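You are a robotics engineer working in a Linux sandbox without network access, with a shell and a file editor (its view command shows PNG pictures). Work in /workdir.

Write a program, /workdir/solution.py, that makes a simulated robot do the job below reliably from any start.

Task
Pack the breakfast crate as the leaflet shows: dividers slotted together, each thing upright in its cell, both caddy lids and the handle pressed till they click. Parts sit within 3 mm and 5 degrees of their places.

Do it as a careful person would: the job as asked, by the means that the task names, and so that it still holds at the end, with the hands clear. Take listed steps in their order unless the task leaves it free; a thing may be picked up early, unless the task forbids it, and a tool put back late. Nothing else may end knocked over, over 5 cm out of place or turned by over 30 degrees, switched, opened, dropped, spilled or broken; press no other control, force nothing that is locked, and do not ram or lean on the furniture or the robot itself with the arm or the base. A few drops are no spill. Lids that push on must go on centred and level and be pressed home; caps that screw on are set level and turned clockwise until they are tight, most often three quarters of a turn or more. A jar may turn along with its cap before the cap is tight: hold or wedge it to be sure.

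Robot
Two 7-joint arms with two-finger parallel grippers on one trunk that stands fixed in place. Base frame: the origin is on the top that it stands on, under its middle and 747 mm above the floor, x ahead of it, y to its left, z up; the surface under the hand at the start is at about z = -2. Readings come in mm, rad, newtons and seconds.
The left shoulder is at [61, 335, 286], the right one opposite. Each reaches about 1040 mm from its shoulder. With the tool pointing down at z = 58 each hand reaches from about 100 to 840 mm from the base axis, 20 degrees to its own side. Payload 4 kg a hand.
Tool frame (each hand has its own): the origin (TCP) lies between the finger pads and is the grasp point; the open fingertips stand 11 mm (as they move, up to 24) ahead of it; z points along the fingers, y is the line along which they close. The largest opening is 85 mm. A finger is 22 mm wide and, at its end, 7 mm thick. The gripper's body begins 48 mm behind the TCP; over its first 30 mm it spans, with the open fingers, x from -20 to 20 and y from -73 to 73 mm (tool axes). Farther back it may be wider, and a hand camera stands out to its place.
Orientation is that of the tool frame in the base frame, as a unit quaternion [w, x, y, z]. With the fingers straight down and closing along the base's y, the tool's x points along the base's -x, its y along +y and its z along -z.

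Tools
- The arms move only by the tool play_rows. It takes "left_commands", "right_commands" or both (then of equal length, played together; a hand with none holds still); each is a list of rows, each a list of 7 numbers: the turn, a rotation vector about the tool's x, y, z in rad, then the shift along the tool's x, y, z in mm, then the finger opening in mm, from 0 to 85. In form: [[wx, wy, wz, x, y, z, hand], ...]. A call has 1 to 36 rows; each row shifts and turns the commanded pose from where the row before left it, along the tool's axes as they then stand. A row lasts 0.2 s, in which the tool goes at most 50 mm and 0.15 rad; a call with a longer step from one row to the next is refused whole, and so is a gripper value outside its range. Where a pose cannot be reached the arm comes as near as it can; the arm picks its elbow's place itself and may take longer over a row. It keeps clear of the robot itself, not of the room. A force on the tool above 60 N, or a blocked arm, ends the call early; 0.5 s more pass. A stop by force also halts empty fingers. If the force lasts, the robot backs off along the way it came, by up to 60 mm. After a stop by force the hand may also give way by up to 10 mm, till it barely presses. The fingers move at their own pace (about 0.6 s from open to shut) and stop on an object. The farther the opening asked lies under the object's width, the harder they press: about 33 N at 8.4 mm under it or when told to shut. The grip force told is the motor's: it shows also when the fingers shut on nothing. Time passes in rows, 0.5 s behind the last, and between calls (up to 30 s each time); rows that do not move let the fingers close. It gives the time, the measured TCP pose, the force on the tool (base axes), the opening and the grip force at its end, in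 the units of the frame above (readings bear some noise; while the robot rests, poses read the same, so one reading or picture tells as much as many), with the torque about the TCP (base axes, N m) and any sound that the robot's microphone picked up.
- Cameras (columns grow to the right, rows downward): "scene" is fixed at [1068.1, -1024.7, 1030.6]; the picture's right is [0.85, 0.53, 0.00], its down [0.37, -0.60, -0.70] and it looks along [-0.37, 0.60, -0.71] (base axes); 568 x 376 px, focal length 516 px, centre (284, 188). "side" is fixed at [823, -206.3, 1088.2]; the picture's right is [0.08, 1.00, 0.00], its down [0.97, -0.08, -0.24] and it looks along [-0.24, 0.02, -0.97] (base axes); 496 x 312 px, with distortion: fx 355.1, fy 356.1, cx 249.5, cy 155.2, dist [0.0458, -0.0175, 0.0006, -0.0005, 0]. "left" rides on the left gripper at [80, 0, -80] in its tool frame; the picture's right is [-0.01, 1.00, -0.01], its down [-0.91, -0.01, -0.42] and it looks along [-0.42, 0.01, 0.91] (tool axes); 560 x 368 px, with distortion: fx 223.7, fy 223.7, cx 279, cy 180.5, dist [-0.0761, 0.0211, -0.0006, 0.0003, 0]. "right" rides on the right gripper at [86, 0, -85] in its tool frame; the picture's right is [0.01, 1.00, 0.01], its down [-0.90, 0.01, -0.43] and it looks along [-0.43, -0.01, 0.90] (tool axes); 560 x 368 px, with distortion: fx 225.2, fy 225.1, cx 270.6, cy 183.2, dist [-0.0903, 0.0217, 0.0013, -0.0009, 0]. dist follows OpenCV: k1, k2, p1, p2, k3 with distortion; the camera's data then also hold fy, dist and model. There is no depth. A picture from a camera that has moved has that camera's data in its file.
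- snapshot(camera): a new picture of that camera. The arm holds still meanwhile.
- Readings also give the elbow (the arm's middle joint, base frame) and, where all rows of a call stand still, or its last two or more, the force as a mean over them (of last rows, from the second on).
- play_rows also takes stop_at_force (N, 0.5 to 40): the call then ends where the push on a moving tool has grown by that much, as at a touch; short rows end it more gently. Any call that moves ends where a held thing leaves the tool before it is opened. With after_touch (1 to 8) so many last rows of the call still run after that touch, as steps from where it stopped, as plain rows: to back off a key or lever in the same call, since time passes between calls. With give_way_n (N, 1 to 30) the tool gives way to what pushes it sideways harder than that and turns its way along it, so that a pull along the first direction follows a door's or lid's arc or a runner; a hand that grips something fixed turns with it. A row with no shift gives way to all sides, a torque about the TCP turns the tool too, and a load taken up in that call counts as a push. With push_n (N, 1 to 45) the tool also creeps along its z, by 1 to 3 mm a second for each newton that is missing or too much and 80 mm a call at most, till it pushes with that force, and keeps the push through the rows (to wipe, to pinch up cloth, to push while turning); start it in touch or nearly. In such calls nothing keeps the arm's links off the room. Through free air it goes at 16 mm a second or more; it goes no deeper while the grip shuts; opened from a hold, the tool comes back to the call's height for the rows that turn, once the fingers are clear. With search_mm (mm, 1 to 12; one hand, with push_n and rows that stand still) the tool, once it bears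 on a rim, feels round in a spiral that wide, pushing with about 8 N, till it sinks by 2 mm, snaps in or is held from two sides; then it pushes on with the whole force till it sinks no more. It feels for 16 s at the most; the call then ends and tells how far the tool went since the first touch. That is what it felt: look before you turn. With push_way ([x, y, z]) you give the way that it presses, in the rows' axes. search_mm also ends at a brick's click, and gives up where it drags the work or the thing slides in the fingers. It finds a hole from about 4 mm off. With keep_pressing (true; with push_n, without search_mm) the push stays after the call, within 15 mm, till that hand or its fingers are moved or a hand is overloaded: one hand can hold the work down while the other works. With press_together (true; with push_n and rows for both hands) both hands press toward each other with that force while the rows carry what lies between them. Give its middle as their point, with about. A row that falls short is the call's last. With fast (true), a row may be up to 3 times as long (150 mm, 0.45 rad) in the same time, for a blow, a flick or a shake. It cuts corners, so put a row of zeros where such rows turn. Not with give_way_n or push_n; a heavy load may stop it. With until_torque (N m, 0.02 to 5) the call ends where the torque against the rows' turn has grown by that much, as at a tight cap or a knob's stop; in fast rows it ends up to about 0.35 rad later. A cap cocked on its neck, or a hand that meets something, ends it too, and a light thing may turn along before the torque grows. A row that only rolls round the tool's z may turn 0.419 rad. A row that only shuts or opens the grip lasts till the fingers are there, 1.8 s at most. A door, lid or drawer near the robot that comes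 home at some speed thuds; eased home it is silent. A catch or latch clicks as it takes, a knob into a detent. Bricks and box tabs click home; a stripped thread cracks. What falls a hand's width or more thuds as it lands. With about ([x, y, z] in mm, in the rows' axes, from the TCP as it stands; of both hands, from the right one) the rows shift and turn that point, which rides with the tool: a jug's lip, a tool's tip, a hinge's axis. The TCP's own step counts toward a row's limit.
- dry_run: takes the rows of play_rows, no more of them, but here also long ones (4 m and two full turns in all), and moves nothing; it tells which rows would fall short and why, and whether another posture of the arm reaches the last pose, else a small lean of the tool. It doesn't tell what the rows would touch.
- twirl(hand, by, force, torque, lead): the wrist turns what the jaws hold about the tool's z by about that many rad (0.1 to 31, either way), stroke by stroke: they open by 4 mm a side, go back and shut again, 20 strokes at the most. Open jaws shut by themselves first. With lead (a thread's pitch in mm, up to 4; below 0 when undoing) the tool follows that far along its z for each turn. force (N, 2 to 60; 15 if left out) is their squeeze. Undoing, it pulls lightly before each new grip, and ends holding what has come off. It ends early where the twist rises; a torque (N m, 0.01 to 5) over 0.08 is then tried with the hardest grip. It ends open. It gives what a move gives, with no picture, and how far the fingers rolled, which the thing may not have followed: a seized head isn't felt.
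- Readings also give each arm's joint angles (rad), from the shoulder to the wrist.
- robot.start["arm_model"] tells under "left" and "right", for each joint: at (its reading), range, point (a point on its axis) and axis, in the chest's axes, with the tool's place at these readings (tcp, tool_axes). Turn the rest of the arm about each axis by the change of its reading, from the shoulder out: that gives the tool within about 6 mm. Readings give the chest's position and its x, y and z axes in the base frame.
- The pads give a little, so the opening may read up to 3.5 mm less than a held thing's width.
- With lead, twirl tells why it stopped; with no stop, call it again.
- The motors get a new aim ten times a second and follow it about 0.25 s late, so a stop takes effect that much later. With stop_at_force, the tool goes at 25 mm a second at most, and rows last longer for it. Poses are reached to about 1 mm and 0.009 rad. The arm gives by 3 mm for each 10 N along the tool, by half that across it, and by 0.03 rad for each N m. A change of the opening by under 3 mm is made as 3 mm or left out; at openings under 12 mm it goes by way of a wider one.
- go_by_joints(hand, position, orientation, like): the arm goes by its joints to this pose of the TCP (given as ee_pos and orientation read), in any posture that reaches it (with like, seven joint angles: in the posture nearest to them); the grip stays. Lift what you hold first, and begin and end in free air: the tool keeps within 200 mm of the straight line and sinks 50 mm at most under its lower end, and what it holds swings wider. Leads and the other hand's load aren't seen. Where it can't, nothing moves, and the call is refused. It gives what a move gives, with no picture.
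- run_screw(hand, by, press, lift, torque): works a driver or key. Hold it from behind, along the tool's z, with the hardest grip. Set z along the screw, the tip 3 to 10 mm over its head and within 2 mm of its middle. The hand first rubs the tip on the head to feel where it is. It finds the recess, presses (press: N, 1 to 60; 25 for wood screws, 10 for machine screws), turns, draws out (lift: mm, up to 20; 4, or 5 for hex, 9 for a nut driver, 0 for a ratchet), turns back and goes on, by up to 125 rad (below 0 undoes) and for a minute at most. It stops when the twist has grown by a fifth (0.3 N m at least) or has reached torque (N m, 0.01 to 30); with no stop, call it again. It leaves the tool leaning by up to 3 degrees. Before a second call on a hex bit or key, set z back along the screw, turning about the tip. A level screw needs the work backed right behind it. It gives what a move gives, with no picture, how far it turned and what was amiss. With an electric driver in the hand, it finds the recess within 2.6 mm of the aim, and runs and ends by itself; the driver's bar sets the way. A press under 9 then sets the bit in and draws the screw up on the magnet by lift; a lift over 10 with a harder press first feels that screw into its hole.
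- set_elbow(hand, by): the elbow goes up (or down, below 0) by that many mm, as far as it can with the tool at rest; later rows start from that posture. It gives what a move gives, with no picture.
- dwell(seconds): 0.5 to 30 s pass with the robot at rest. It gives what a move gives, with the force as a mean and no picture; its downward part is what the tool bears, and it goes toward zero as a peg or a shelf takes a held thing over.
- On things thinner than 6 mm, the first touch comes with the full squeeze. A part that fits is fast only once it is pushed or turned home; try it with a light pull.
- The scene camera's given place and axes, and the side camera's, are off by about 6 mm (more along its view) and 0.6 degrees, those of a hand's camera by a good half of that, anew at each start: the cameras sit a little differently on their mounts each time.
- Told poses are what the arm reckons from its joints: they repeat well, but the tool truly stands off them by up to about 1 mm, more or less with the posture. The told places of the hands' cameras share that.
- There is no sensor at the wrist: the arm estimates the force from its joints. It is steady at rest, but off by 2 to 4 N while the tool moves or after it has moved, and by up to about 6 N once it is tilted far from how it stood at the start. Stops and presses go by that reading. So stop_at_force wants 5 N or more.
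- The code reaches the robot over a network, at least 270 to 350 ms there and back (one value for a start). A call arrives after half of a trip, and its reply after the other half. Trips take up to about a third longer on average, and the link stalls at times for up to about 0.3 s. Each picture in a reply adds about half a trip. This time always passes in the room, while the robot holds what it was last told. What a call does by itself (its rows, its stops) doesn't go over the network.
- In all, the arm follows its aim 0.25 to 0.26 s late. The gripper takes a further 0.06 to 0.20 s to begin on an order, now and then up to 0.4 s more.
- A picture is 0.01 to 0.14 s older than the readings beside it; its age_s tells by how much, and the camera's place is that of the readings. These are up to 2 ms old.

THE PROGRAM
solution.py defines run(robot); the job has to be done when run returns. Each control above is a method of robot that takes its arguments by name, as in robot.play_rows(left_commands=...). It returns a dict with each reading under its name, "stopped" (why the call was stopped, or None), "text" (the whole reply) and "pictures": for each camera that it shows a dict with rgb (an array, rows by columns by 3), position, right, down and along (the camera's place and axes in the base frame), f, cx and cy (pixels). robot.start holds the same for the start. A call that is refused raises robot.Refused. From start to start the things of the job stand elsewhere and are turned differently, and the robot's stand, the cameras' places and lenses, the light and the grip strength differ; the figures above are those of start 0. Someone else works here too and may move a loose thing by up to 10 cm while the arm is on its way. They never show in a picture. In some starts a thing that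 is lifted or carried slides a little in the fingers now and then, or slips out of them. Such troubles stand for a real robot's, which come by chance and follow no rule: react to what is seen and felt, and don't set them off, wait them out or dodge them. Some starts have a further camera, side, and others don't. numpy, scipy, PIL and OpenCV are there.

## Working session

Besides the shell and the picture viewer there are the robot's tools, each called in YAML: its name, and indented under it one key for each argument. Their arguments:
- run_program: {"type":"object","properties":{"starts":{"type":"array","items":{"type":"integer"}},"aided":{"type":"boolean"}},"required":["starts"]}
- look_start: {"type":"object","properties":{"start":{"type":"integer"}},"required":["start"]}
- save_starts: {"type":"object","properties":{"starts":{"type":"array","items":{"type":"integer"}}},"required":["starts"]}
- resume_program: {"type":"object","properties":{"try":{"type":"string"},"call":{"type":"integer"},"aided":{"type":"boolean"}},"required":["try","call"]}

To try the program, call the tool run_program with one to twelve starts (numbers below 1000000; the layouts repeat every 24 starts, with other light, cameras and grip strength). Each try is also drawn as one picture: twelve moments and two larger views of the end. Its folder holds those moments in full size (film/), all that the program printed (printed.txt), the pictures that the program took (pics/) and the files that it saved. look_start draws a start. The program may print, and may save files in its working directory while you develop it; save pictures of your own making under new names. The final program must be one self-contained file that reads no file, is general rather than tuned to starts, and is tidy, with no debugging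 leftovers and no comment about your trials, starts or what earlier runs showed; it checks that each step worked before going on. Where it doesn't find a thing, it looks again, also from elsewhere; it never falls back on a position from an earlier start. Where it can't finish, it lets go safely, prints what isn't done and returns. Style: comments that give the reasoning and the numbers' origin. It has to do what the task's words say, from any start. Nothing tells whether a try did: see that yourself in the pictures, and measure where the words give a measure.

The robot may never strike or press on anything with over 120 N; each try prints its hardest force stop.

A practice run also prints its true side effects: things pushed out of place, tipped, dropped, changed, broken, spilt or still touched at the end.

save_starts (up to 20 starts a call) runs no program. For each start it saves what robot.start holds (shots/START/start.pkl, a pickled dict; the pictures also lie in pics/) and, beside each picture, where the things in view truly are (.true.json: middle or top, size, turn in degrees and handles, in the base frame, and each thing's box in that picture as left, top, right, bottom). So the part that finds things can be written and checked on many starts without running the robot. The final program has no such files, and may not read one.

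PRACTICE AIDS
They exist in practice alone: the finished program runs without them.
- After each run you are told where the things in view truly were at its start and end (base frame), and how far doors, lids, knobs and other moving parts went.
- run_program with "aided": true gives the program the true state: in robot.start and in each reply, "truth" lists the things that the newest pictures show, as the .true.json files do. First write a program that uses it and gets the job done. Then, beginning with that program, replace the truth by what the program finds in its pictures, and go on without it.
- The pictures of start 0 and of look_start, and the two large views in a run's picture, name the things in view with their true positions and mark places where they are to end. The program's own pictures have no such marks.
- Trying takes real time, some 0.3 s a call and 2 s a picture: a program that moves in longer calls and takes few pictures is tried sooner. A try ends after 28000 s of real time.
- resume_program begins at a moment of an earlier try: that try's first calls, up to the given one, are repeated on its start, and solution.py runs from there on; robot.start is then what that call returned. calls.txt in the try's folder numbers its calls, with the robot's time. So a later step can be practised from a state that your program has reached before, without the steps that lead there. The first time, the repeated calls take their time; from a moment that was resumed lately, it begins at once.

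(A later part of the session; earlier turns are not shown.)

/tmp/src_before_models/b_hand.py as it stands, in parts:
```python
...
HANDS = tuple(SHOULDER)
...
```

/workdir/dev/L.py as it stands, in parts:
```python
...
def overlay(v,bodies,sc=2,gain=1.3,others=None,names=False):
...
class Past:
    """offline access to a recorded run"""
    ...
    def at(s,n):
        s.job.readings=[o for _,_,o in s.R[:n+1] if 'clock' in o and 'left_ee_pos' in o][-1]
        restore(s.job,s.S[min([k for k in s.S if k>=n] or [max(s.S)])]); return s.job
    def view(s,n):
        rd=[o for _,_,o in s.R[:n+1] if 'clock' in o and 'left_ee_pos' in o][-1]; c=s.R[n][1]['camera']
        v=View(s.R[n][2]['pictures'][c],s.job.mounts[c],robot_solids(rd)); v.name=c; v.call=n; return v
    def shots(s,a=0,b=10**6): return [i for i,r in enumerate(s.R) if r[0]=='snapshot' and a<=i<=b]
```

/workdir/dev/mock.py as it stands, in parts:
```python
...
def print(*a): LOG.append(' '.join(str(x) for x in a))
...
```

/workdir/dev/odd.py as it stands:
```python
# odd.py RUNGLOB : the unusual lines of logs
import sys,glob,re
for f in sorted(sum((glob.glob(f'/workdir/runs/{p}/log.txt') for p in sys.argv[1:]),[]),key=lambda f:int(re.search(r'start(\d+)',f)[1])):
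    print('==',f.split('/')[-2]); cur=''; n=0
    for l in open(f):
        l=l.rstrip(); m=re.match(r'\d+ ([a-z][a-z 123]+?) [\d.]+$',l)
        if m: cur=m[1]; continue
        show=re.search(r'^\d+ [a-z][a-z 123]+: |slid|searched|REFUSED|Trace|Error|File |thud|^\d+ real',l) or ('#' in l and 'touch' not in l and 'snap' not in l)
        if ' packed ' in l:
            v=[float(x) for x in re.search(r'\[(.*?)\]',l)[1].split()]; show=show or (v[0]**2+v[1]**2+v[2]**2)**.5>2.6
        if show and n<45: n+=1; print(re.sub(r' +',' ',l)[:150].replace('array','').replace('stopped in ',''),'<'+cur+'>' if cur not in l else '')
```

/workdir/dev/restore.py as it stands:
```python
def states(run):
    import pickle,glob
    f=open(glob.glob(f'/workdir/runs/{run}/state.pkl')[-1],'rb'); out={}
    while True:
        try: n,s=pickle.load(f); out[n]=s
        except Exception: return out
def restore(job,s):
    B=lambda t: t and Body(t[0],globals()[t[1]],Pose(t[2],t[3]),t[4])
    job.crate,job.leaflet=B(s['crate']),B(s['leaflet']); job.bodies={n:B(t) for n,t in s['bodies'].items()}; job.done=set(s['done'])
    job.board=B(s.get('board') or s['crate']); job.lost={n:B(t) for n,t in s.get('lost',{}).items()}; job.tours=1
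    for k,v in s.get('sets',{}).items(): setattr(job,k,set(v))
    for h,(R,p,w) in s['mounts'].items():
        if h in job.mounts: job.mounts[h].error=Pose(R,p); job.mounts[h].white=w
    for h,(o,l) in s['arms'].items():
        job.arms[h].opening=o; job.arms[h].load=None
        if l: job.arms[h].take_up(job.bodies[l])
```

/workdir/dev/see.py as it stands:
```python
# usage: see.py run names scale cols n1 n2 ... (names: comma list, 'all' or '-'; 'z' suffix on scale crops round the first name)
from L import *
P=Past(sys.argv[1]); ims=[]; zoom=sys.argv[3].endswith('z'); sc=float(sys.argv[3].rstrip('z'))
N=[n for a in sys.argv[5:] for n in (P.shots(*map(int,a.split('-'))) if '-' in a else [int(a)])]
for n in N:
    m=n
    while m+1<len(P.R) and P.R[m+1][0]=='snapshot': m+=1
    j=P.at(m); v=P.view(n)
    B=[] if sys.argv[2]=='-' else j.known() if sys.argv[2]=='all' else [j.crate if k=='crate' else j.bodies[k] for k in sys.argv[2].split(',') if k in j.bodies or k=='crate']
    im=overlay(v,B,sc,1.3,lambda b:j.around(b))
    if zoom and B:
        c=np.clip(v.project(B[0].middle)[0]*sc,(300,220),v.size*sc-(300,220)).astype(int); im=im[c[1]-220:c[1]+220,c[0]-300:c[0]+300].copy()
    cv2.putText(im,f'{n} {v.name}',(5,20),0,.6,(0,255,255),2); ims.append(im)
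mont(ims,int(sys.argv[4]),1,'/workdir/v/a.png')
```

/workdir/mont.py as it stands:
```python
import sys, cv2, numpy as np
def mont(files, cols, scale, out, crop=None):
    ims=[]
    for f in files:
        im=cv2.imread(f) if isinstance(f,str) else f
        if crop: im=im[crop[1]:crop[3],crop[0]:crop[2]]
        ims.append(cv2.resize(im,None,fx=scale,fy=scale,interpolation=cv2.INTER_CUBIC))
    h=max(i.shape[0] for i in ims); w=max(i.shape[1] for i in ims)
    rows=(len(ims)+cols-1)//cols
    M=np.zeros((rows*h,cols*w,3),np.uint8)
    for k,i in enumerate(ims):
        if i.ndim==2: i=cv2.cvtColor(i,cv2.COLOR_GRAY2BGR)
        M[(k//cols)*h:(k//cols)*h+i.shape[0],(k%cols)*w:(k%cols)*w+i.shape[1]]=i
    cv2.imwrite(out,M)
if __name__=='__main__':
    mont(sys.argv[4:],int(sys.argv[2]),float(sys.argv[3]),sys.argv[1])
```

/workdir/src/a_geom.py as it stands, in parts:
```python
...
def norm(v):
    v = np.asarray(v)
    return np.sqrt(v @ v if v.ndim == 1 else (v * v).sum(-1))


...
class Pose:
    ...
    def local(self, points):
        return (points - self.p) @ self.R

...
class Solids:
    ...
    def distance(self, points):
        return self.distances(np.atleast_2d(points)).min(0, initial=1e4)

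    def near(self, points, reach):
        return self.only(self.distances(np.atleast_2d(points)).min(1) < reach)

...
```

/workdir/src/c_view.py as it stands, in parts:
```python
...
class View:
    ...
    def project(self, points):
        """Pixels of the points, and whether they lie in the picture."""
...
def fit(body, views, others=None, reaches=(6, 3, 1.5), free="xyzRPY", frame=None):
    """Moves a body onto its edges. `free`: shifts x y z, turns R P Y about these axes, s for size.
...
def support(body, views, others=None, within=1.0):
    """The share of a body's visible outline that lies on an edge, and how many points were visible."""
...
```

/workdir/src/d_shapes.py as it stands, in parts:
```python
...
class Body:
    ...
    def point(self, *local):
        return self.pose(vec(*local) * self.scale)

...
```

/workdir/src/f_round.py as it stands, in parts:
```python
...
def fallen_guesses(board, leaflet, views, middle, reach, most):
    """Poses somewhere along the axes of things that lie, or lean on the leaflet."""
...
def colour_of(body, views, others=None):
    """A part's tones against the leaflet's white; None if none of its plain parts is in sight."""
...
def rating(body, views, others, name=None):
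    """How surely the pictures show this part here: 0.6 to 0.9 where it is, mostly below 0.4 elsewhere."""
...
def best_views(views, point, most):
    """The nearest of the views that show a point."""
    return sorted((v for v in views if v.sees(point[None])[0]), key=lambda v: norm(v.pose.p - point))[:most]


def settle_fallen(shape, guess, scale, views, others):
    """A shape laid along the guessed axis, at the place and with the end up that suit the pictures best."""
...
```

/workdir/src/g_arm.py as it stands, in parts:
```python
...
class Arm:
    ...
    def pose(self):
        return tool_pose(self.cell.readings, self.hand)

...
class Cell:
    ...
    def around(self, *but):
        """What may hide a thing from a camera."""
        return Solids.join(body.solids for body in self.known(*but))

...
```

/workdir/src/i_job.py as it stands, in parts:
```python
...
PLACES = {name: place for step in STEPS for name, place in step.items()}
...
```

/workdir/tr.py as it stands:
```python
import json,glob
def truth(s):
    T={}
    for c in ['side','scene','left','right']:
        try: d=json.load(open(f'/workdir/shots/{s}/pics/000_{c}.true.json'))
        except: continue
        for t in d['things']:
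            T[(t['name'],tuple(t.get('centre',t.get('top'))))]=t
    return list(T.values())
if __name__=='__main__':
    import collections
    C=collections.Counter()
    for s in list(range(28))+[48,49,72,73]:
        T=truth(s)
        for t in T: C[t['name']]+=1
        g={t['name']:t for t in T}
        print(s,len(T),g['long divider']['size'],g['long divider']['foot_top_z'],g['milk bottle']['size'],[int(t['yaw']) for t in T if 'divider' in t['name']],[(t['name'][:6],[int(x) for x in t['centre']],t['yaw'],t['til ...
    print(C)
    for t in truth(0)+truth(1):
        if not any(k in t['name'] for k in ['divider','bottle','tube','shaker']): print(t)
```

```bash
cd /workdir/dev && cat acc.py && OMP_NUM_THREADS=1 python acc.py 038 <<'EOF'
155: 483 -4 542 -6 510 -65 515 54 512 -5 450 -93 452 -33 454 27 457 86 509 -95 512 -34 513 24 515 83 569 -97 570 -38 574 22
156: 485 61 531 19 467 -6 508 41 550 87 400 13 441 58 483 105 525 151 445 -29 488 18 529 63 570 109 492 -69 534 -25 574 22
157: 428 41 488 34 451 -23 465 98 457 37 387 -47 394 13 401 75 408 134 446 -53 453 8 461 68 470 127 507 -60 515 -1 523 60
158: 487 29 545 37 523 -25 508 91 516 33 469 -62 461 -5 454 55 446 113 528 -55 519 4 512 62 504 119 586 -47 578 11 570 68
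159: 475 73 527 39 467 4 501 56 535 108 398 12 434 63 466 114 499 167 450 -23 485 29 517 81 552 133 502 -55 535 -4 570 47
160: 506 39 445 38 475 99 476 38 477 -23 417 -54 416 7 415 69 413 129 476 -52 477 7 474 69 475 129 538 -51 537 8 537 69
161: 493 78 551 88 522 83 512 142 532 25 481 -13 470 44 460 103 449 161 538 -4 528 54 517 113 507 169 596 7 586 65 576 121
162: 551 -3 491 -6 518 55 521 -4 523 -65 465 -97 461 -36 460 24 458 83 524 -95 522 -34 520 25 517 86 585 -93 582 -33 580 29
163: 471 72 531 66 507 129 501 70 495 10 432 -13 439 46 444 105 452 164 492 -20 499 40 504 98 511 158 551 -25 557 33 564 91
164: 498 11 559 21 528 16 518 78 538 -46 482 -86 472 -24 462 37 453 98 543 -75 533 -15 523 46 515 108 604 -67 595 -5 586 56
165: 476 66 527 33 469 -2 501 49 535 100 402 5 435 56 467 106 500 156 454 -27 485 24 518 75 549 124 504 -60 535 -9 569 42
166: 579 21 518 18 546 82 551 -42 548 19 491 -75 489 -13 486 48 483 110 552 -74 550 -12 547 51 545 112 614 -70 612 -10 609 53
EOF
OMP_NUM_THREADS=1 python odd.py '038*' | cut -c1-170 | head -90
```

```text
# usage: acc.py BATCH <<< "start: x y x y ... (16 things in the reply's order)"
import sys,re,glob,numpy as np
N=['milk','orange juice','berry juice','water','tea lid','muesli','biscuits','coffee lid','jam','salt','pepper']
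G=np.array([complex(x,y) for x in (-60,0,60) for y in (-90,-30,30,90)][:11])
allerr=[];allm={n:[] for n in N}
for l in sys.stdin:
    if not l.strip(): continue
    open('ends.txt','a').write(sys.argv[1]+' '+l)
    s,*v=map(int,re.findall(r'-?\d+',l)); P=np.array(v[::2])+1j*np.array(v[1::2])
    A=np.c_[G,np.ones(11)]; a,c=np.linalg.lstsq(A,P[5:],rcond=None)[0]
    D=(P[:5]-c)/a; GD=np.round(D.real/30)*30+1j*np.round(D.imag/60)*60
    log=glob.glob(f'../runs/{sys.argv[1]}_start{s}/log.txt'); L=open(log[0]).read() if log else ''
    m=re.search(r'CRATE \[(.*)\] (\S+) (\S+)',L)
    if m: a=float(m[3])*np.exp(1j*np.radians(float(m[2])))
    c=(P[:5]-a*GD).mean()
    E=(P[5:]-c-a*G)*abs(a)/a
    out=[]
    for n,e in zip(N,E):
        k=re.findall(rf'packed {n} \[(.*?)\]',L)
        me=complex(*map(float,k[-1].split()[:2])) if k else 0
        allerr.append(abs(e)); allm[n].append((e,e-me))
        if abs(e)>1.9: out.append(f'{n} true {e.real:.1f},{e.imag:.1f} ({abs(e):.1f}) seen {me.real:.1f},{me.imag:.1f}')
    print(s,f'max {abs(E).max():.1f} div {abs(P[:5]-c-a*GD).max():.1f}','; '.join(out))
print('rms',np.sqrt(np.mean(np.square(allerr))).round(2))
for n in N:
    M=np.array(allm[n]); print(f'{n:13} mean true {M[:,0].mean():.1f} rms {np.sqrt((abs(M[:,0])**2).mean()):.2f} | true-seen mean {M[:,1].mean():.1f} rms {np.sqrt((abs(M[:,1])**2).mean()):.2f}')
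155 max 1.3 div 0.6 
156 max 1.2 div 0.8 
157 max 1.8 div 0.9 
158 max 1.8 div 0.5 
159 max 1.9 div 0.4 
160 max 1.5 div 0.7 
161 max 1.8 div 1.1 
162 max 1.5 div 0.6 
163 max 1.7 div 0.7 
164 max 1.3 div 1.2 
165 max 2.1 div 0.7 coffee lid true -0.9,-1.9 (2.1) seen -0.0,-1.1
166 max 1.7 div 0.9 
rms 1.02
milk          mean true 0.5-0.4j rms 1.01 | true-seen mean 0.3-0.5j rms 0.78
orange juice  mean true 0.4-0.3j rms 1.11 | true-seen mean 0.2-0.3j rms 0.73
berry juice   mean true 0.1+0.0j rms 0.98 | true-seen mean 0.2-0.1j rms 0.61
water         mean true 0.0-0.1j rms 1.06 | true-seen mean 0.1+0.0j rms 0.61
tea lid       mean true 0.2-0.4j rms 1.14 | true-seen mean 0.4-0.1j rms 0.84
muesli        mean true 0.3+0.0j rms 0.99 | true-seen mean 0.3-0.2j rms 0.63
biscuits      mean true -0.3-0.1j rms 0.85 | true-seen mean 0.1-0.2j rms 0.56
coffee lid    mean true 0.1-0.5j rms 0.99 | true-seen mean -0.2-0.3j rms 0.70
jam           mean true 0.4+0.1j rms 0.86 | true-seen mean 0.1-0.4j rms 0.63
salt          mean true 0.3-0.5j rms 0.99 | true-seen mean 0.1-0.2j rms 0.39
pepper        mean true 0.6-0.4j rms 1.22 | true-seen mean 0.4-0.2j rms 0.71
== 038_start155
604 # row 5 (right hand): the held thing left the tool; the commanded pose is now the measured one <honey>
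604 honey: it slipped out of the fingers 
619 searched honey [ 513. -390. 54.] -> (([ 511., -405., 16.]), 91) 
630 # heard: thud / row 28 (right hand): the held thing left the tool; the commanded pose is now the measured one <honey>
630 honey: it slipped out of the fingers 
643 searched honey [ 460. -275. 182.] -> (([ 446., -278., 25.]), 90) 
743 real 1487.5313284397125 1401.4166305065155 <handle>
== 038_start156
199 load [ 1.4 0. 20.5] -0.4 [[0.79, 43.0], [0.76, 73.0]] slid 2.52 <short divider 3>
320 packed berry juice [-4.4 2.6 0. ] 0.0 [[0.77, 62.0], [0.83, 58.0]] 0.73 
359 tea: it is hard to get at, and waits 
508 tea lid: it is hard to get at, and waits 
733 load [1.5 0. 7.3] -1.3 [[0.73, 64.0], [0.67, 69.0]] slid 1.31 <honey>
809 real 1724.3711879253387 1595.8303053379059 <handle>
== 038_start157
248 packed milk [6. 7.1 0. ] 0.0 [[0.93, 58.0], [0.73, 53.0]] 0.78 
268 # row 5 (left hand): the held thing left the tool; the commanded pose is now the measured one <orange juice>
268 orange juice: it slipped out of the fingers 
283 searched orange juice [605. 10. 52.] -> (([607., 11., 2.]), 0) 
288 orange juice: the coffee isn't where it was 
300 searched coffee [420. -7. 96.] -> (([302., -77., 9.]), 52) <berry juice>
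810 real 1777.4108538627625 1651.229694366455 <handle>
== 038_start158
70 # row 17 (left hand): the held thing left the tool; the commanded pose is now the measured one <long divider 1>
70 long divider 1: it slipped out of the fingers 
85 searched long divider 1 [487. 35. 132.] -> (([491., 55., 32.]), 95) 
466 load [ 1.4 -0. 12.8] 0.3 [[0.85, 54.0], [0.86, 60.0]] slid 1.73 <biscuits>
496 tea lid: it is hard to get at, and waits 
539 # REFUSED go_by_joints it found no way there; nothing moved <tea lid>
586 # REFUSED go_by_joints it found no way there; nothing moved <jam>
735 # REFUSED go_by_joints it found no way there; nothing moved <handle>
775 # REFUSED go_by_joints it found no way there; nothing moved <handle>
775 real 1671.4989507198334 1515.7803807258606 <handle>
== 038_start159
716 real 1528.4844839572906 1426.907327413559 <handle>
== 038_start160
63 long divider 1: the long divider 2 isn't where it was 
79 searched long divider 2 [495. 352. 5.] -> (([494., 354., 8.]), 0) 
284 orange juice: it is hard to get at, and waits 
604 load [ 0.8 -0. -1.1] 0.2 [[0.74, 27.0], [0.81, 25.0]] slid 1.09 <coffee lid>
816 real 1808.5182175636292 1668.9747686386108 <coffee lid>
== 038_start161
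280 # heard: thud / row 6 (right hand): the held thing left the tool; the commanded pose is now the measured one <orange juice>
280 orange juice: it slipped out of the fingers 
295 searched orange juice [ 640. -281. 168.] -> (([ 707., -328., 17.]), 81) 
771 real 1614.4513850212097 1524.2742455005646 <handle>
== 038_start162
111 # row 5 (left hand): the held thing left the tool; the commanded pose is now the measured one <long divider 2>
111 long divider 2: it slipped out of the fingers 
126 searched long divider 2 [547. 288. 52.] -> (([548., 289., 5.]), 0) 
549 packed coffee lid [ 3.5 -0.5 0. ] 0.0 [[0.69, 68.0], [0.65, 46.0]] 0.59 
582 jam: the fingers closed to 0 mm instead of 41 
597 searched jam [ 569. -309. 4.] -> (([ 648., -323., 4.]), 0) 
759 real 1697.3959119319916 1492.213146686554 <handle>
== 038_start163
218 load [-0.4 0. -0.3] 1.6 [[0.88, 31.0], [0.66, 68.0]] slid 1.18 <short divider 3>
323 # row 5 (right hand): the held thing left the tool; the commanded pose is now the measured one <water>
323 water: it slipped out of the fingers 
338 searched water [ 529. -237. 47.] -> (([ 529., -237., 2.]), 0) 
626 salt: it slipped out of the fingers 
628 # row 1 (right hand): the held thing left the tool; the commanded pose is now the measured one <salt>
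628 salt: row 1 (right hand): the held thing left the tool; the commanded pose is now the measured one 
643 searched salt [ 649. -213. 53.] -> (([ 648., -213., 2.]), 0) 
797 real 1656.8450393676758 1565.571341753006 <handle>
== 038_start164
128 load [-2.8 0. 0.1] 7.2 [[0.87, 35.0], [0.47, 90.0]] slid 1.14 <long divider 2>
281 packed orange juice [-1.6 -3.9 -0. ] 0.0 [[0.76, 62.0], [0.71, 58.0]] 0.7 
714 packed handle [0. 0. 7.5] 0.0 [[0.84, 99.0], [0.68, 171.0]] 0.67 
730 real 1587.3761677742004 1477.8491160869598 <handle>
== 038_start165
549 packed coffee lid [2.6 0.7 0. ] 0.0 [[0.77, 63.0], [0.58, 43.0]] 0.57 
764 real 1772.4984426498413 1660.6772933006287 <handle>
== 038_start166
313 packed water [ 2.4 -1.4 0. ] 0.0 [[0.92, 61.0], [0.71, 58.0]] 0.75 
441 coffee: the fingers closed to 0 mm instead of 44 
458 searched coffee [ 538. -171. 6.] -> (([ 510., -259., 6.]), 0) 
530 packed tea lid [-0.3 2.7 0. ] 0.0 [[0.72, 64.0], [0.77, 50.0]] 0.7 
561 load [ 0.4 -0. 1.1] -2.8 [[0.89, 28.0], [0.51, 24.0]] slid 1.02 <coffee lid>
776 real 1545.515959262848 1443.3726325035095 <handle>
```

```bash
cd /workdir && for d in runs/038_*; do echo -n "$(basename $d): "; awk '/^[0-9]+ handle [0-9]/{p=1} p&&/ down /{gsub(/[][]/,"");printf "%s ", $5} p&&/ firm /{gsub(/[][]/,"");printf "F%s ", $5} p&&/ on top/{printf "T%s ", $4} p&&/snap/{printf "snap "} /packed handle/{p=0; printf "%s",$0}' $d/log.txt; echo; done | cut -c1-150; cd dev; OMP_NUM_THREADS=1 python see.py 038_start164 handle 1.5 2 713 714; head -1 ../runs/038_start157/log.txt
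```

```text
038_start155: 0.8 F0.8 T0.2 snap T-0.9 725     packed handle [0.  0.  1.2] 0.5 [[0.87, 108.0], [0.68, 122.0]] 0.73
038_start156: -0.8 snap F-1.8 T-0.7 T-0.6 793     packed handle [0.  0.2 0. ] 0.0 [[0.93, 92.0], [0.77, 137.0]] 0.81
038_start157: 0.2 snap F-0.8 T-0.2 T-0.4 794     packed handle [-0. -0.  0.] 0.0 [[0.91, 105.0], [0.72, 159.0]] 0.73
038_start158: 1.4 F1.4 T0.3 snap T-0.7 757     packed handle [-0.  -0.1  0. ] 0.0 [[0.92, 103.0], [0.75, 122.0]] 0.8
038_start159: 1.1 snap F-0.2 T-0.8 T-1.1 700     packed handle [0.  0.3 0. ] 0.0 [[0.87, 107.0], [0.69, 132.0]] 0.73
038_start160: 1.6 F1.5 T1.9 snap T0.9 792     packed handle [0.  0.2 0. ] 0.0 [[0.82, 94.0], [0.72, 152.0]] 0.71
038_start161: 22. 0.9 snap F-0.5 T-1.1 T-1.1 755     packed handle [-0.   0.1  0. ] 0.0 [[0.81, 116.0], [0.7, 127.0]] 0.69
038_start162: 1.2 snap F0.1 T-0.7 T-0.9 743     packed handle [0.  0.3 0. ] 0.0 [[0.78, 104.0], [0.69, 168.0]] 0.71
038_start163: -0. snap F-1.2 T-1.0 T-1.2 781     packed handle [-0.   0.4  0. ] 0.0 [[0.87, 91.0], [0.74, 174.0]] 0.75
038_start164: 1.4 F1.5 T0.6 snap T-0.5 714     packed handle [0.  0.  7.5] 0.0 [[0.84, 99.0], [0.68, 171.0]] 0.67
038_start165: 26.3 1.7 snap F0.1 T-0.5 T-0.6 748     packed handle [-0.   0.7  0. ] 0.0 [[0.92, 109.0], [0.6, 136.0]] 0.71
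038_start166: 0.8 F0.9 T0.4 snap T-0.8 760     packed handle [-0.   0.1  0. ] 0.0 [[0.83, 111.0], [0.8, 119.0]] 0.76
60 {'milk': ([-151.0, -346.0], 89), 'salt': ([-117.0, 31.0], 87)}
```

View /workdir/v/a.png

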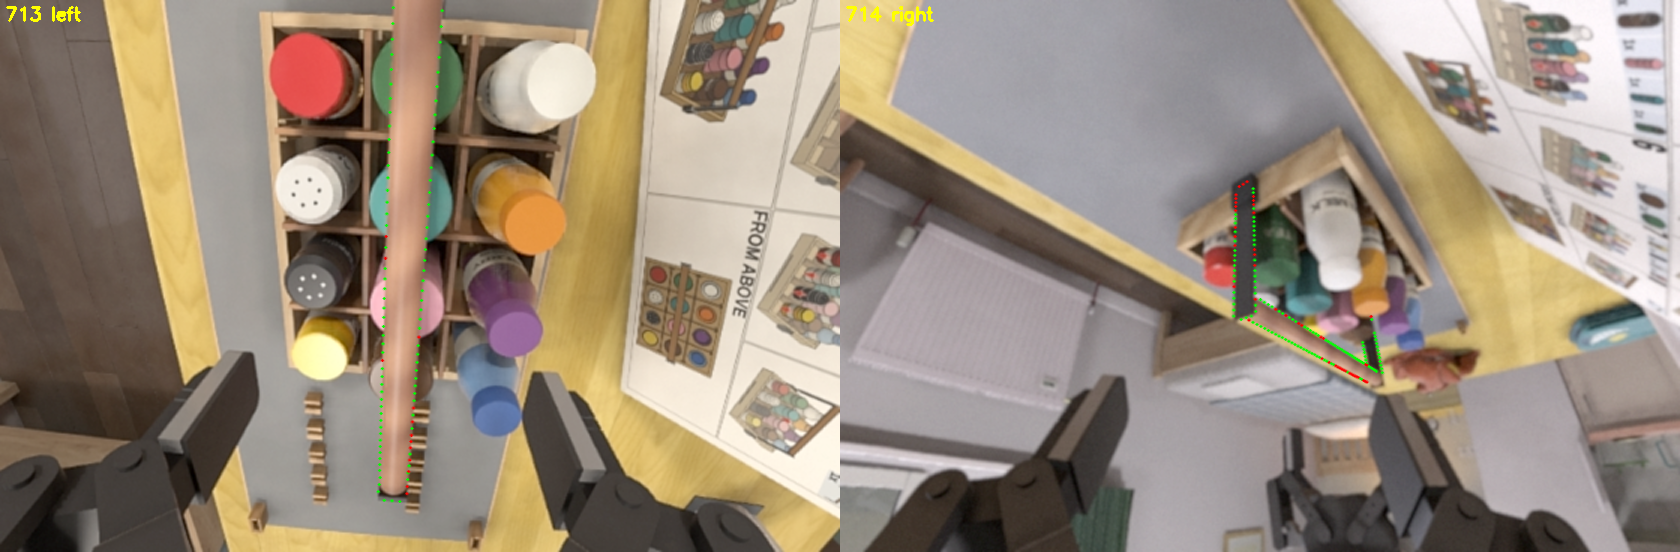

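```bash
cd /workdir && cat src/f_round.py
```

```text
def ground(board, points):
    """The height of the board, or beside it of the table, under the points."""
    return board.pose.p[2] - BOARD_THICKNESS * board.scale * (norm(past_board(board, points)) > 0)


def past_board(board, points):
    """The level way from the board's edge out to each point; zero over the board."""
    local = board.pose.local(points)
    low, high = board.scale * np.array([BOARD_X, BOARD_Y, (-1e4, 1e4)]).T
    return (local - np.clip(local, low, high)) @ board.pose.R.T


def over_crate(board, points):
    return (np.abs(board.pose.local(points)[..., :2]) < vec(96, 126) * board.scale).all(-1)


def stroke_votes(view, pixels, strokes):
    """How well edges run along the strokes at these pixels, 0 to 1."""
    du, dv = np.moveaxis(unit(strokes), -1, 0)
    field = view.sample(pixels, view.field)
    return np.maximum(field[..., 0] * (du * du - dv * dv) - field[..., 1] * (2 * du * dv), 0) ** 2


def mean_votes(views, centres, votes_in):
    """The mean of votes_in(view, which centres) over those views that show each centre."""
    total, count = np.zeros(len(centres)), np.zeros(len(centres))
    for view in views:
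        pixels, seen = view.project(centres)
        seen[seen] = view.open[pixels[seen, 1].astype(int), pixels[seen, 0].astype(int)]
        if seen.any():
            weight = np.minimum(1, (350 / norm(centres[seen] - view.pose.p)) ** 2)      # far views tell less
            total[seen] += weight * votes_in(view, seen)
            count[seen] += weight
    return total / (count + 0.5)


def rim_votes(views, centres, axes, radius):
    """How well each circle shows."""
    turns = np.array([level(a)[:2] for a in np.arange(16) * np.pi / 8], np.float32)
    first = unit(cross(axes, EX))
    spokes = radius * np.stack([first, cross(axes, first)], 1)

    def votes_in(view, seen):
        ends = [view.project(centres[seen, None] + k * spokes[seen])[0].astype(np.float32) for k in (-1, 1)]
        middle, halves = (ends[1] + ends[0]).mean(1, keepdims=True) / 2, (ends[1] - ends[0]) / 2
        return stroke_votes(view, middle + turns @ halves, np.roll(turns, 4, 0) @ halves).mean(1)
    return mean_votes(views, centres, votes_in)


def flank_votes(views, centres, axes, radius):
    """How well both flanks of each 40 mm length of cylinder show."""
    shares = np.linspace(0, 1, 5, dtype=np.float32)[:, None]

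    def votes_in(view, seen):
        aside = radius * unit(cross(axes[seen], centres[seen] - view.pose.p))
        flanks = []
        for flank in (centres[seen] - aside, centres[seen] + aside):
            a, b = (view.project(flank + k * axes[seen])[0][:, None].astype(np.float32) for k in (-20, 20))
            flanks.append(stroke_votes(view, a + shares * (b - a), b - a).mean(1))
        return np.sqrt(flanks[0] * flanks[1])
    return mean_votes(views, centres, votes_in)


def disc(middle, reach, pitches, angle=0.0):
    xs, ys = (np.arange(-reach, reach + 1, pitch) for pitch in pitches)
    points = grid_points(Pose(rot(angle * UP), middle), xs, ys).reshape(-1, 3)
    return points[norm(points - middle) < reach]


def on_table(board, points):
    """Those of the points that lie over the table, put down onto it or the board."""
    x = board.pose.local(points)[:, 0]
    points = points[(x < 250) & (points[:, 0] > -30)]
    points[:, 2] = ground(board, points)
    return points


def standing_guesses(shape, board, views, middle, reach, most):
    feet = on_table(board, disc(middle, reach, (2.5, 2.5)))
    inside = over_crate(board, feet)        # what has dropped there stands in a cell or on the dividers
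    feet = np.vstack([feet[~inside], *(feet[inside] + (FLOOR + z) * board.scale * UP for z in (0, DIVIDER_HEIGHT))])
    axes = np.tile(UP, (len(feet), 1))
    if shape is LID:        # a lid that is partly on the board slopes from its edge down to the table
        out = past_board(board, feet)
        slope = np.where(norm(out) < LID.radius, BOARD_THICKNESS / (LID.radius + norm(out)), 0) * (norm(out) > 0)
        axes = unit(axes + slope[:, None] * unit(out))
        feet[:, 2] += LID.radius * slope
    radius, height = board.scale * shape.profile[-2 if shape is SHAKER else -1]
    scores = rim_votes(views, feet + height * axes, axes, radius)
    return [Pose(turn_onto(UP, axes[k]), feet[k]) for k in best_apart(feet, scores, 15, most, 0.25)]


def fallen_guesses(board, leaflet, views, middle, reach, most):
    """Poses somewhere along the axes of things that lie, or lean on the leaflet."""
    radius = 21 * board.scale
    centres, axes = [], []
    for angle in np.arange(0, 360, 7.5) * DEG:
        spots = on_table(board, disc(middle, reach, (14, 2.5), angle))
        x, y, _ = leaflet.pose.local(spots).T
        for rise in np.arange(0, 45, 13) * DEG:
            if rise and level(angle) @ leaflet.pose.x < -0.3:
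                centres.append(spots[(abs(x - 20) < 45) & (abs(y) < 240)] + (radius + 35 * np.sin(rise)) * UP)
            elif not rise and angle < np.pi:
                centres.append(spots + radius * UP)
            else:
                continue
            axes.append(np.tile(np.cos(rise) * level(angle) + np.sin(rise) * UP, (len(centres[-1]), 1)))
    scores = np.concatenate([flank_votes(views, *pair, radius) for pair in zip(centres, axes)])
    centres, axes = np.concatenate(centres), np.concatenate(axes)
    return [Pose(turn_onto(UP, axes[k]), centres[k]) for k in best_apart(centres, scores, 30, most, 0.25)]


def crate_guesses(board, views, others, most):
    """Poses somewhere along the axes of things that have dropped into or onto the crate, at any slant."""
    centres = board.pose(np.random.default_rng(0).uniform((-100, -130, 45), (100, 130, 140), (80000, 3)))
    centres = centres[abs(others.near(board.middle, 200).distance(centres) - 30) < 12]       # it rests on something
    axes = [np.cos(rise) * level(angle) + np.sin(rise) * UP for rise in np.arange(0, 91, 10) * DEG
            for angle in np.arange(0, 360, 10 / np.cos(rise)) * DEG]
    scores = np.array([flank_votes(views, centres, np.tile(axis, (len(centres), 1)), 21 * board.scale) for axis in axes])
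    return [Pose(turn_onto(UP, axes[scores[:, k].argmax()]), centres[k])
            for k in best_apart(centres, scores.max(0), 15, most, 0.25)]


def find_leaflet(board, views):
    """The leaflet stands on the table behind the board; it is looked for at all turns up to 24 degrees."""
    tries = []
    for angle in np.arange(-24, 25, 4) * DEG:
        guess = Body("leaflet", LEAFLET, Pose(board.pose.R @ rot(angle * UP), board.point(-230, -20, -6)), 1.0)
        tries.append(fit(shift_search(guess, views, (70, 120, 0), 5), views, reaches=(10, 6, 3), free="xyY"))
    best = max(tries, key=lambda body: support(body, views, within=3)[0])
    return fit(best, views, reaches=(6, 3, 2), free="xyzYs")


def skin(body, eye, heights, angles):
    """Points on the side of a round thing that faces the eye: heights by angles."""
    facing = heading(body.pose.local(eye))
    heights, out = np.array(heights, float), np.array([level(facing + a) for a in angles])
    return body.pose(body.scale * (body.shape.radius_at(heights)[:, None, None] * out + heights[:, None, None] * UP))


def plain_spots(body, eye):
    """Points at which a part shows its own colour to the eye."""
    if not isinstance(body.shape, Lathe):
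        side = np.sign(body.pose.local(eye)[1])
        return np.array([body.point(x, 2 * side, body.shape.height - 8) for x in (-75, -45, -15, 15, 45, 75)])
    steep = unit(eye - body.middle) @ body.pose.z
    flank = skin(body, eye, body.shape.plain, (-0.7, 0, 0.7)).reshape(-1, 3)
    top = np.array([body.point(*13 * level(a)[:2], body.shape.height) for a in range(6)])
    return np.vstack([flank[:9 * (abs(steep) < 0.93)], top[:6 * (steep > 0.5 and body.shape is not CADDY)]])


def colour_of(body, views, others=None):
    """A part's tones against the leaflet's white; None if none of its plain parts is in sight."""
    tones = []
    for view in views:
        points = plain_spots(body, view.pose.p)
        rgb = view.sample(view.project(points)[0][None])[0, view.sees(points, others)]
        tones += list(tones_of(rgb / view.mount.white))
    lit = 0.75 * abs(body.pose.y[2]) * (body.shape in (LONG, SHORT))     # a divider's face is lighter when it looks up
    return np.median(tones, 0) - (lit, 0, 0) if tones else None


def set_white(leaflet, views):
    """Takes a camera's colour cast and brightness from the leaflet's paper."""
    card = leaflet.pose * Pose(rot(60 * DEG * EY))
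    points = grid_points(card, np.arange(-270, 0, 15), np.arange(-180, 181, 15)).reshape(-1, 3)
    rgb = np.concatenate([view.sample(view.project(points)[0][None])[0, view.sees(points)] for view in views])
    views[0].mount.white = np.percentile(rgb, 70, axis=0) / 200


# The round things: shape, and tones in white light (brightness, red against green, yellow against blue).
ROUND = {
    "milk": (BOTTLE, (5.4, 0, 0)), "orange juice": (BOTTLE, (4.8, 0.54, 0.82)),
    "berry juice": (BOTTLE, (4.6, 0.39, -0.21)), "water": (BOTTLE, (4.9, -0.28, -0.35)),
    "tea": (CADDY, (4.35, -0.39, 0.16)), "muesli": (TUBE, (4.7, -0.68, -0.28)),
    "biscuits": (TUBE, (5.1, 0.43, 0.04)), "coffee": (CADDY, (4.25, 0.28, 0.3)),
    "tea lid": (LID, (4.8, -0.43, 0.15)), "coffee lid": (LID, (4.7, 0.31, 0.28)),
    "jam": (JAR, (4.5, 0.93, 0.37)), "salt": (SHAKER, (5.35, 0, 0)),
    "pepper": (SHAKER, (4.2, 0, 0)), "honey": (JAR, (4.9, 0.19, 0.86))}
WOODS = {"divider": (4.2, 0.35, 0.48), "handle": (4.75, 0.37, 0.42)}


def colour_gap(tones, name):
    """How far tones lie from a thing's own, in units of their usual spread.

    Sheen halves or doubles a colour's strength but leaves its hue, so strong colours count by hue alone.
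    """
    def scaled(t):
        return np.r_[t[0] / 0.25, t[1:] / np.hypot(0.5, norm(t[1:])) / 0.15]

    own = vec(*ROUND[name][1] if name in ROUND else WOODS["handle" if name == "handle" else "divider"])
    return 1.5 if tones is None else norm(scaled(tones) - scaled(own))


def rating(body, views, others, name=None):
    """How surely the pictures show this part here: 0.6 to 0.9 where it is, mostly below 0.4 elsewhere."""
    share, count = support(body, views, others, 1.3)
    penalty = 0.02 * colour_gap(colour_of(body, views, others), name or body.name) ** 2
    if isinstance(body.shape, Lathe):       # a shiny flank may mirror the table, so a clear outline outweighs any colour
        penalty = 0.35 * np.tanh(penalty / 0.35)
    return share * count / (count + 5) - penalty


def ink(body, views, height):
    """How much print there is at a height of a round thing: brightness that changes along its axis."""
    amounts = [0.0]
    for view in views:
        points = skin(body, view.pose.p, height + np.arange(-9, 10), np.linspace(-1, 1, 21))
        if abs(unit(view.pose.p - body.middle) @ body.pose.z) < 0.8 and view.sees(points[::9, 10]).all():
            light = tones_of(view.sample(view.project(points)[0]))[..., 0]
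            amounts.append(np.abs(light[3:] - light[:-3]).mean())
    return sum(amounts)


def upended(body):
    return body.at(body.pose.turned(rot(np.pi * body.pose.x), body.middle))


def best_views(views, point, most):
    """The nearest of the views that show a point."""
    return sorted((v for v in views if v.sees(point[None])[0]), key=lambda v: norm(v.pose.p - point))[:most]


def settle_fallen(shape, guess, scale, views, others):
    """A shape laid along the guessed axis, at the place and with the end up that suit the pictures best."""
    body = Body("", shape, guess.shifted(-guess.z * shape.height / 2), scale)
    tries = [body] if guess.z[2] > 0.1 else [body, upended(body)]
    for body in tries:
        fit(shift_search(body, views, (0, 0, 50), 2, others, body.pose.R), views, others, (5, 3, 2))
    body = max(tries, key=lambda b: support(b, views, others, 1.3)[0])
    if shape in (TUBE, CADDY, SHAKER) and abs(body.pose.z[2]) < 0.15:      # their ends look alike
        body = max(body, upended(body), key=lambda b: ink(b, views, shape.lettering))
    return body


def overlap(a, b):
    """Whether b reaches into the core of the round thing a: half as wide, and 6 mm short of either end."""
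    core = np.clip(a.shape.cloud * (0.5, 0.5, 1), (-99, -99, 6), a.shape.height - 6)
    return b.solids.distance(a.pose(core * a.scale)).min() < 0


def find_round(names, board, leaflet, views, middle, reach, known, crate_too):
    """Those of the named round things that are within reach of a point; `known` bodies are in the way."""
    found = {}

    def in_the_way(but=None):
        return Solids.join(body.solids for body in [*known, *found.values()] if body is not but)

    def choose(bodies, least):
        rated, others = [], in_the_way()
        for body in (body for body in bodies if crate_too or not over_crate(board, body.middle)):
            near = best_views(views, body.middle, 7)
            rated += [(rating(body, near, others, name), name, body) for name in names if ROUND[name][0] is body.shape]
        for value, name, body in sorted(rated, key=lambda entry: -entry[0]):
            if value > least and name not in found and not any(overlap(body, b) for b in [*known, *found.values()]):
                found[name] = body

    def missing_shapes():
        return list(dict.fromkeys(ROUND[name][0] for name in names if name not in found))

    def settled(guesses):
        others = in_the_way()
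        return [settle_fallen(shape, pose, board.scale, best_views(views, pose.p, 4), others)
                for pose in [pose for pose in guesses if others.distance(pose.p) > 10][:14]
                for shape in missing_shapes() if shape is not LID]

    def colour_costs(body):
        tones = colour_of(body, best_views(views, body.middle, 7), in_the_way(body))
        return [colour_gap(tones, name) ** 2 if ROUND[name][0] is body.shape else np.inf for name in names]

    standing = []
    for shape in missing_shapes():
        for pose in standing_guesses(shape, board, views, middle, reach, 8):
            askew = shape is LID or over_crate(board, pose.p)
            around = ground(board, pose.p + 15 * np.array([level(a) for a in range(6)]))
            for z in {pose.p[2]} if askew else set(around):     # at the board's edge: on it or beside it
                body = Body("", shape, Pose(pose.R, (*pose.p[:2], z)), board.scale)
                standing.append(fit(body, best_views(views, body.top, 7), in_the_way(), (5, 3, 2),
                                    "xyzRP" if askew else "xy"))
    choose(standing, 0.55)
    if set(missing_shapes()) - {LID}:
        choose(standing + settled(fallen_guesses(board, leaflet, views, middle, reach, 30)), 0.42)
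    if set(missing_shapes()) - {LID} and crate_too:
        choose(settled(crate_guesses(board, best_views(views, board.top, 4), in_the_way(), 14)), 0.45)
    # Things of one shape differ only in colour: their names are shared out so that the colours suit best in all.
    _, order = linear_sum_assignment(np.reshape([colour_costs(body) for body in found.values()], (-1, len(names))))
    return [Body(names[k], body.shape, body.pose, body.scale) for k, body in zip(order, found.values())]


def strip_guesses(views, middle, reach, heights, width, halves):
    """Strips, by the edges on both sides: (half length, pose of the strip's middle), the best first.

    In each third of its length either edge lies at one of the heights. So a strip may climb along its length, and one
    as wide as a divider's face may slope sideways.
    """
    pitch, layers, step, guesses = 1.5, range(len(heights)), heights[1] - heights[0], []
    cells = pitch * np.arange(-int(reach / pitch), int(reach / pitch) + 1)
    fields = [edge_field(views, grid_points(Pose(p=(*middle[:2], z)), cells, cells)) for z in heights]
    slopes = {(a, b): np.arcsin((b - a) * step / width) for a in layers for b in layers
              if abs((b - a) * step) <= 0.9 * width * (width > 30)}
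    lies = [(a, b, k) for a, b in slopes for k in (range(-3, 4) if abs(a - b) < 2 else [0])
            if (a - k, b - k) in slopes and (a + k, b + k) in slopes]
    for angle, half in itertools.product(np.arange(-90, 90, 1.25) * DEG, halves):
        edges = [cv2.blur(-turned_field(field, angle), (3 if width > 10 else 1, 1)) for field in fields]
        third, votes = round(2 * half / 3 / pitch), {}
        for (a, b), slope in slopes.items():
            aside = round(width / 2 * np.cos(slope) / pitch)
            # Where the edges are missing a longer strip loses, where they go on it gains.
            votes[a, b] = cv2.blur(np.minimum(np.roll(edges[a], aside, 1), np.roll(edges[b], -aside, 1)), (1, third)) - 0.22
        for a, b, k in lies:
            score = votes[a - k, b - k][:-2 * third] + votes[a, b][third:-third] + votes[a + k, b + k][2 * third:]
            for i, j in peaks(score, (41, 5), 8) if score.max() > 0 else ():
                plane = Pose(rot(angle * UP), (*middle[:2], (heights[a] + heights[b]) / 2))
                lean = rot(-np.arctan(k * step / (third * pitch)) * EY) @ rot(slopes[a, b] * EX)
                guesses.append((half * score[i, j], half, plane * Pose(lean, (cells[i + third], cells[j], 0))))
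    return [guess[1:] for guess in sorted(guesses, key=lambda guess: -guess[0])]


def settle_bar(guesses, kinds, views, others, free):
    """The best fit from some guesses. Glare may hide part of a long bar, so each length is tried from either end."""
    tries = [Body(bar.name, shape, bar.pose * Pose(p=(x * bar.scale, 0, 0)), bar.scale) for bar in guesses
             for shape in kinds for x in {bar.shape.half - shape.half, 0, shape.half - bar.shape.half}]
    for body in tries:
        fit(shift_search(body, views, (16, 2, 0), 1, others, body.pose.R), views, others, (5, 3), "xyzY")
        fit(body, views, others, (4, 2, 1.5), free, Pose(body.pose.R, body.middle))
    return max(tries, key=lambda body: evidence(body, views, others))


def bars_apart(bars, known, gap, most):
    """The first few of the bars whose spines keep a gap from the known bodies and from each other."""
    kept = []
    for bar in bars:
        z = HANDLE_BAR if bar.shape is HANDLE else 30
        spine = np.linspace(*(bar.point(k * bar.shape.half, 0, z) for k in (-0.7, 0.7)), 9)
        if len(kept) < most and Solids.join(b.solids for b in known + kept).distance(spine).min() > gap:
            kept.append(bar)
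    return kept


def standing_bars(shapes, board, views, middle, reach, known):
    """Dividers on edge, or handles on their legs, that may be near a point."""
    by_half = {shape.half * board.scale: shape for shape in shapes}
    name, height, width = ("handle", HANDLE_BAR, 18) if HANDLE in shapes else ("", DIVIDER_HEIGHT, 4)
    tops = board.point(0, 0, height)[2] - vec(0, BOARD_THICKNESS)
    bars = bars_apart((Body(name, by_half[half], backed(pose, height * board.scale), board.scale)
                       for half, pose in strip_guesses(views, middle, reach, tops, width, by_half)), known, 9, len(shapes) + 3)
    for k, bar in enumerate(bars):
        others = Solids.join(b.solids for b in known + bars[:len(shapes)] if b is not bar)
        bars[k] = settle_bar([bar], by_half.values(), views, others, "xyzPY")
        yield rating(bars[k], views, others), bars[k]


def slots_seen(divider, views):
    """How much the places of a divider's slots differ from the wood beside them."""
    points = np.array([[divider.point(x + aside, 0, z) for aside in (-7, 0, 7)] for x, z in divider.shape.slots])
    steps = [np.diff(tones_of(view.sample(view.project(points)[0])), 2, 1)[view.sees(points[:, 1])] for view in views]
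    return norm(np.concatenate(steps)).sum() / (sum(map(len, steps)) + 1)


def fallen_bars(shapes, board, views, middle, reach, known):
    """Dividers or handles that may lie or lean near a point. Edges close to known bodies are theirs and don't count."""
    scale, others = board.scale, Solids.join(b.solids for b in known).grown(2.5)
    if HANDLE in shapes:        # its bar is the strip; the legs may point any way
        model, pivot, heights, width = Body("handle", HANDLE, None, scale), HANDLE_BAR, np.arange(0, 140, 8), 18
    else:
        model, pivot, heights, width = Body("", SHORT, None, scale), DIVIDER_HEIGHT / 2, np.arange(-6, 66, 7), 45 * scale

    def best(bars, within):
        return sorted(bars, key=lambda bar: -evidence(bar, best_views(views, bar.middle, 5), others, within))

    strips = strip_guesses(views, middle, reach, board.pose.p[2] + heights, width, [model.shape.half * scale])
    guesses = [model.at(backed(pose * Pose(rot(90 * DEG * EX)), pivot * scale)) for _, pose in strips[:1500]]
    for bar in bars_apart(best(guesses, 2), known, 1, 10):
        near, axle = best_views(views, bar.middle, 5), bar.point(0, 0, pivot)
        if bar.shape is HANDLE:
            rolled = [bar.at(bar.pose.turned(rot(roll * DEG * bar.pose.x), axle)) for roll in range(0, 360, 5)]
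            bar = settle_bar(best(rolled, 4)[:3], [HANDLE], near, others, "xyzRPY")
        else:
            bar = settle_bar([bar], set(shapes), near, others, "xyzRPY")
            if abs(bar.pose.z[2]) < 0.12 and bar.middle[2] < ground(board, bar.middle) + 5:     # flat, but for the fit's error
                bar.pose = bar.pose.turned(turn_onto(bar.pose.z, level(heading(bar.pose.z))), bar.middle)
            bar = max(bar, upended(bar), key=lambda b: slots_seen(b, near))
            if slots_seen(bar, near) < 0.25:        # true slots give 0.4 to 2, plain wood up to 0.15
                continue
        if DEBUG: DEBUG.append((len(strips), bar.shape.half, round(rating(bar, near, others), 2), round(evidence(bar, near, others)), round(bar.tilt / DEG), bar.middle.round(), bar.shape is HANDLE or (round(float(slots_seen(bar, near)), 2), round(float(slots_seen(upended(bar), near)), 2))))  #DBG
        # Among so many guesses, a few odd edges fit well by chance; a true bar shows 100 points' evidence or more.
        yield rating(bar, near, others) * np.clip(evidence(bar, near, others) / 130, 0, 1), bar


def find_bars(shapes, board, views, middle, reach, known):
    """Dividers, or the handle, near a point: one for each of `shapes` at the most."""
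    missing, rated, found = list(shapes), [], []
    for candidates, least in ((standing_bars, 0.57), (fallen_bars, 0.45)):
        if missing:
            rated += candidates(missing, board, views, middle, reach, known + found)
        for value, bar in sorted(rated, key=lambda pair: -pair[0]):
            if value > least and bar.shape in missing and bars_apart([bar], found, 1, 1):
                missing.remove(bar.shape)
                found.append(bar)
    return found
DEBUG = []  #DBG
```

```bash
cd /workdir && cat dev/t57.py; grep -n "coffee" runs/038_start157/log.txt | head; sed -n '/283 /,/301 /p' runs/038_start157/log.txt | cut -c1-150 | head
```

```text
# replays the survey's finding on recorded pictures and compares with what the run found
from L import *
for run in sorted(os.path.basename(p) for g in sys.argv[1:] for p in glob.glob('/workdir/runs/'+g)):
    P=Past(run); n=min([k for k,s in P.S.items() if s['leaflet']] or [0])
    if not n: continue
    j=P.at(n); V=[P.view(k) for k in P.shots(0,n)][-18:]; old=j.bodies; j.bodies={}
    views={h:[v for v in V if v.name==h] for h in HANDS}
    j.find(set(PLACES) - set(ROUND), views["left"], j.board.point(20, 300, 0), 260)
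    j.find(ROUND, views["right"] + views["left"][:1], j.board.point(-20, -220, 0), 470)
    r={k:rating(b,best_views(V,b.middle,7),j.around(b)) for k,b in j.bodies.items()}
    d={k:min([99]+[norm(b.top-o.top) for q,o in old.items() if q.split()[0]==k.split()[0] and o.shape is b.shape]) for k,b in j.bodies.items()}
    print(run,set(PLACES)-set(r) or '',round(r.get('handle',0),2),'mean',round(np.mean(list(r.values())),3),[(k,round(float(v),2)) for k,v in sorted(r.items(),key=lambda p:p[1])[:2]],{k:round(float(v),1) for k,v in d.items() if v>2.2},flush=True)
86:283   pick coffee right -1.4 room 6.2 63 [-9.  3. 29.] [442. -14. 116.] [ 0.36 -0.12 -0.93]
88:288    weak coffee -0.16 [ 0.1 65. ]
89:288 orange juice: the coffee isn't where it was
91:300    searched coffee [420.  -7.  96.] -> (array([302., -77.,   9.]), 52)
146:440    weak coffee 0.46 [ 0.57 59.  ]
165:496 coffee 896.0
166:496   pick coffee right -2.0 room 9.6 63 [ 8. -3. 32.] [282. -78.  35.] [-0.3   0.27 -0.91]
177:530     packed coffee [-1.6 -0.9  0. ] 0.0 [[0.79, 66.0], [0.54, 43.0]] 0.65
180:544     packed coffee [ 0.2 -0.2  0. ] 0.0 [[0.76, 64.0], [0.5, 42.0]] 0.62
199:578 coffee lid 1035.5
283    searched orange juice [605.  10.  52.] -> (array([607.,  11.,   2.]), 0)
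283   pick coffee right -1.4 room 6.2 63 [-9.  3. 29.] [442. -14. 116.] [ 0.36 -0.12 -0.93]
288     look [3.5 4.  0. ] [ 0.11 64.  ] -0.05
288    weak coffee -0.16 [ 0.1 65. ]
288 orange juice: the coffee isn't where it was
288 berry juice 562.5
300    searched coffee [420.  -7.  96.] -> (array([302., -77.,   9.]), 52)
300   pick berry juice right -0.9 room 40.0 48 [  0.   0. 121.] [ 329. -348.  123.] [ 0.  0. -1.]
303     look [0.2 0.3 0. ] [ 0.73 67.  ] 0.69
307     grip 28.8 29.5 [-0.2 -0.4  0.4] [0.4 0.6 0.7]
```

```bash
cd /workdir/dev && cat > t73.py <<'EOF'
from L import *
run,name,later=sys.argv[1],sys.argv[2],int(sys.argv[3])
P=Past(run); n=min([k for k,s in P.S.items() if s['leaflet']] or [0])
b=P.at(later).bodies[name]
j=P.at(n); V=[P.view(k) for k in P.shots(0,n)][-18:]
print(set(PLACES)-set(j.bodies))
views={h:[v for v in V if v.name==h] for h in HANDS}; W=views["right"] + views["left"][:1]
o=j.around(); near=best_views(W,b.middle,7)
print('true',b.pose.p,b.pose.z,j.leaflet.pose.local(b.middle),rating(b,near,o),support(b,near,o,1.3),colour_of(b,near,o))
g=fit(b.at(b.pose),near[:4],o,(5,3,2)); print('refit',g.pose.p,g.pose.z,rating(g,near,o),support(g,near,o,1.3))
G=fallen_guesses(j.board,j.leaflet,W,j.board.point(-20,-220,0),470,30)
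G=[p for p in G if o.distance(p.p)>10]
for k,p in enumerate(G):
    if norm(p.p-b.middle)<60:
        s=settle_fallen(b.shape,p,j.board.scale,best_views(W,p.p,4),o)
        print(k,p.p,p.z,'->',s.pose.p,s.pose.z,rating(s,best_views(W,s.middle,7),o,name))
ims=[]
for v in near[:6]:
    im=overlay(v,[g],3,1.3,lambda b:o); c=np.clip(v.project(b.middle)[0]*3,(200,200),v.size*3-(200,200)).astype(int); ims.append(im[c[1]-200:c[1]+200,c[0]-200:c[0]+200].copy())
mont(ims,3,1,'/workdir/v/a.png')
EOF
OMP_NUM_THREADS=1 python t73.py 038_start157 coffee 495
```

```text
{'coffee'}
true [302.1  -77.17   8.97] [-0.79  0.05  0.61] [  13.48 -145.86   33.89] 0.4454096716569971 (np.float64(0.5212525356262189), 238) [4.68 0.33 0.28]
refit [301.12 -75.8    8.77] [-0.75  0.04  0.66] 0.5825026001392498 (np.float64(0.6556149365276651), 249)
```

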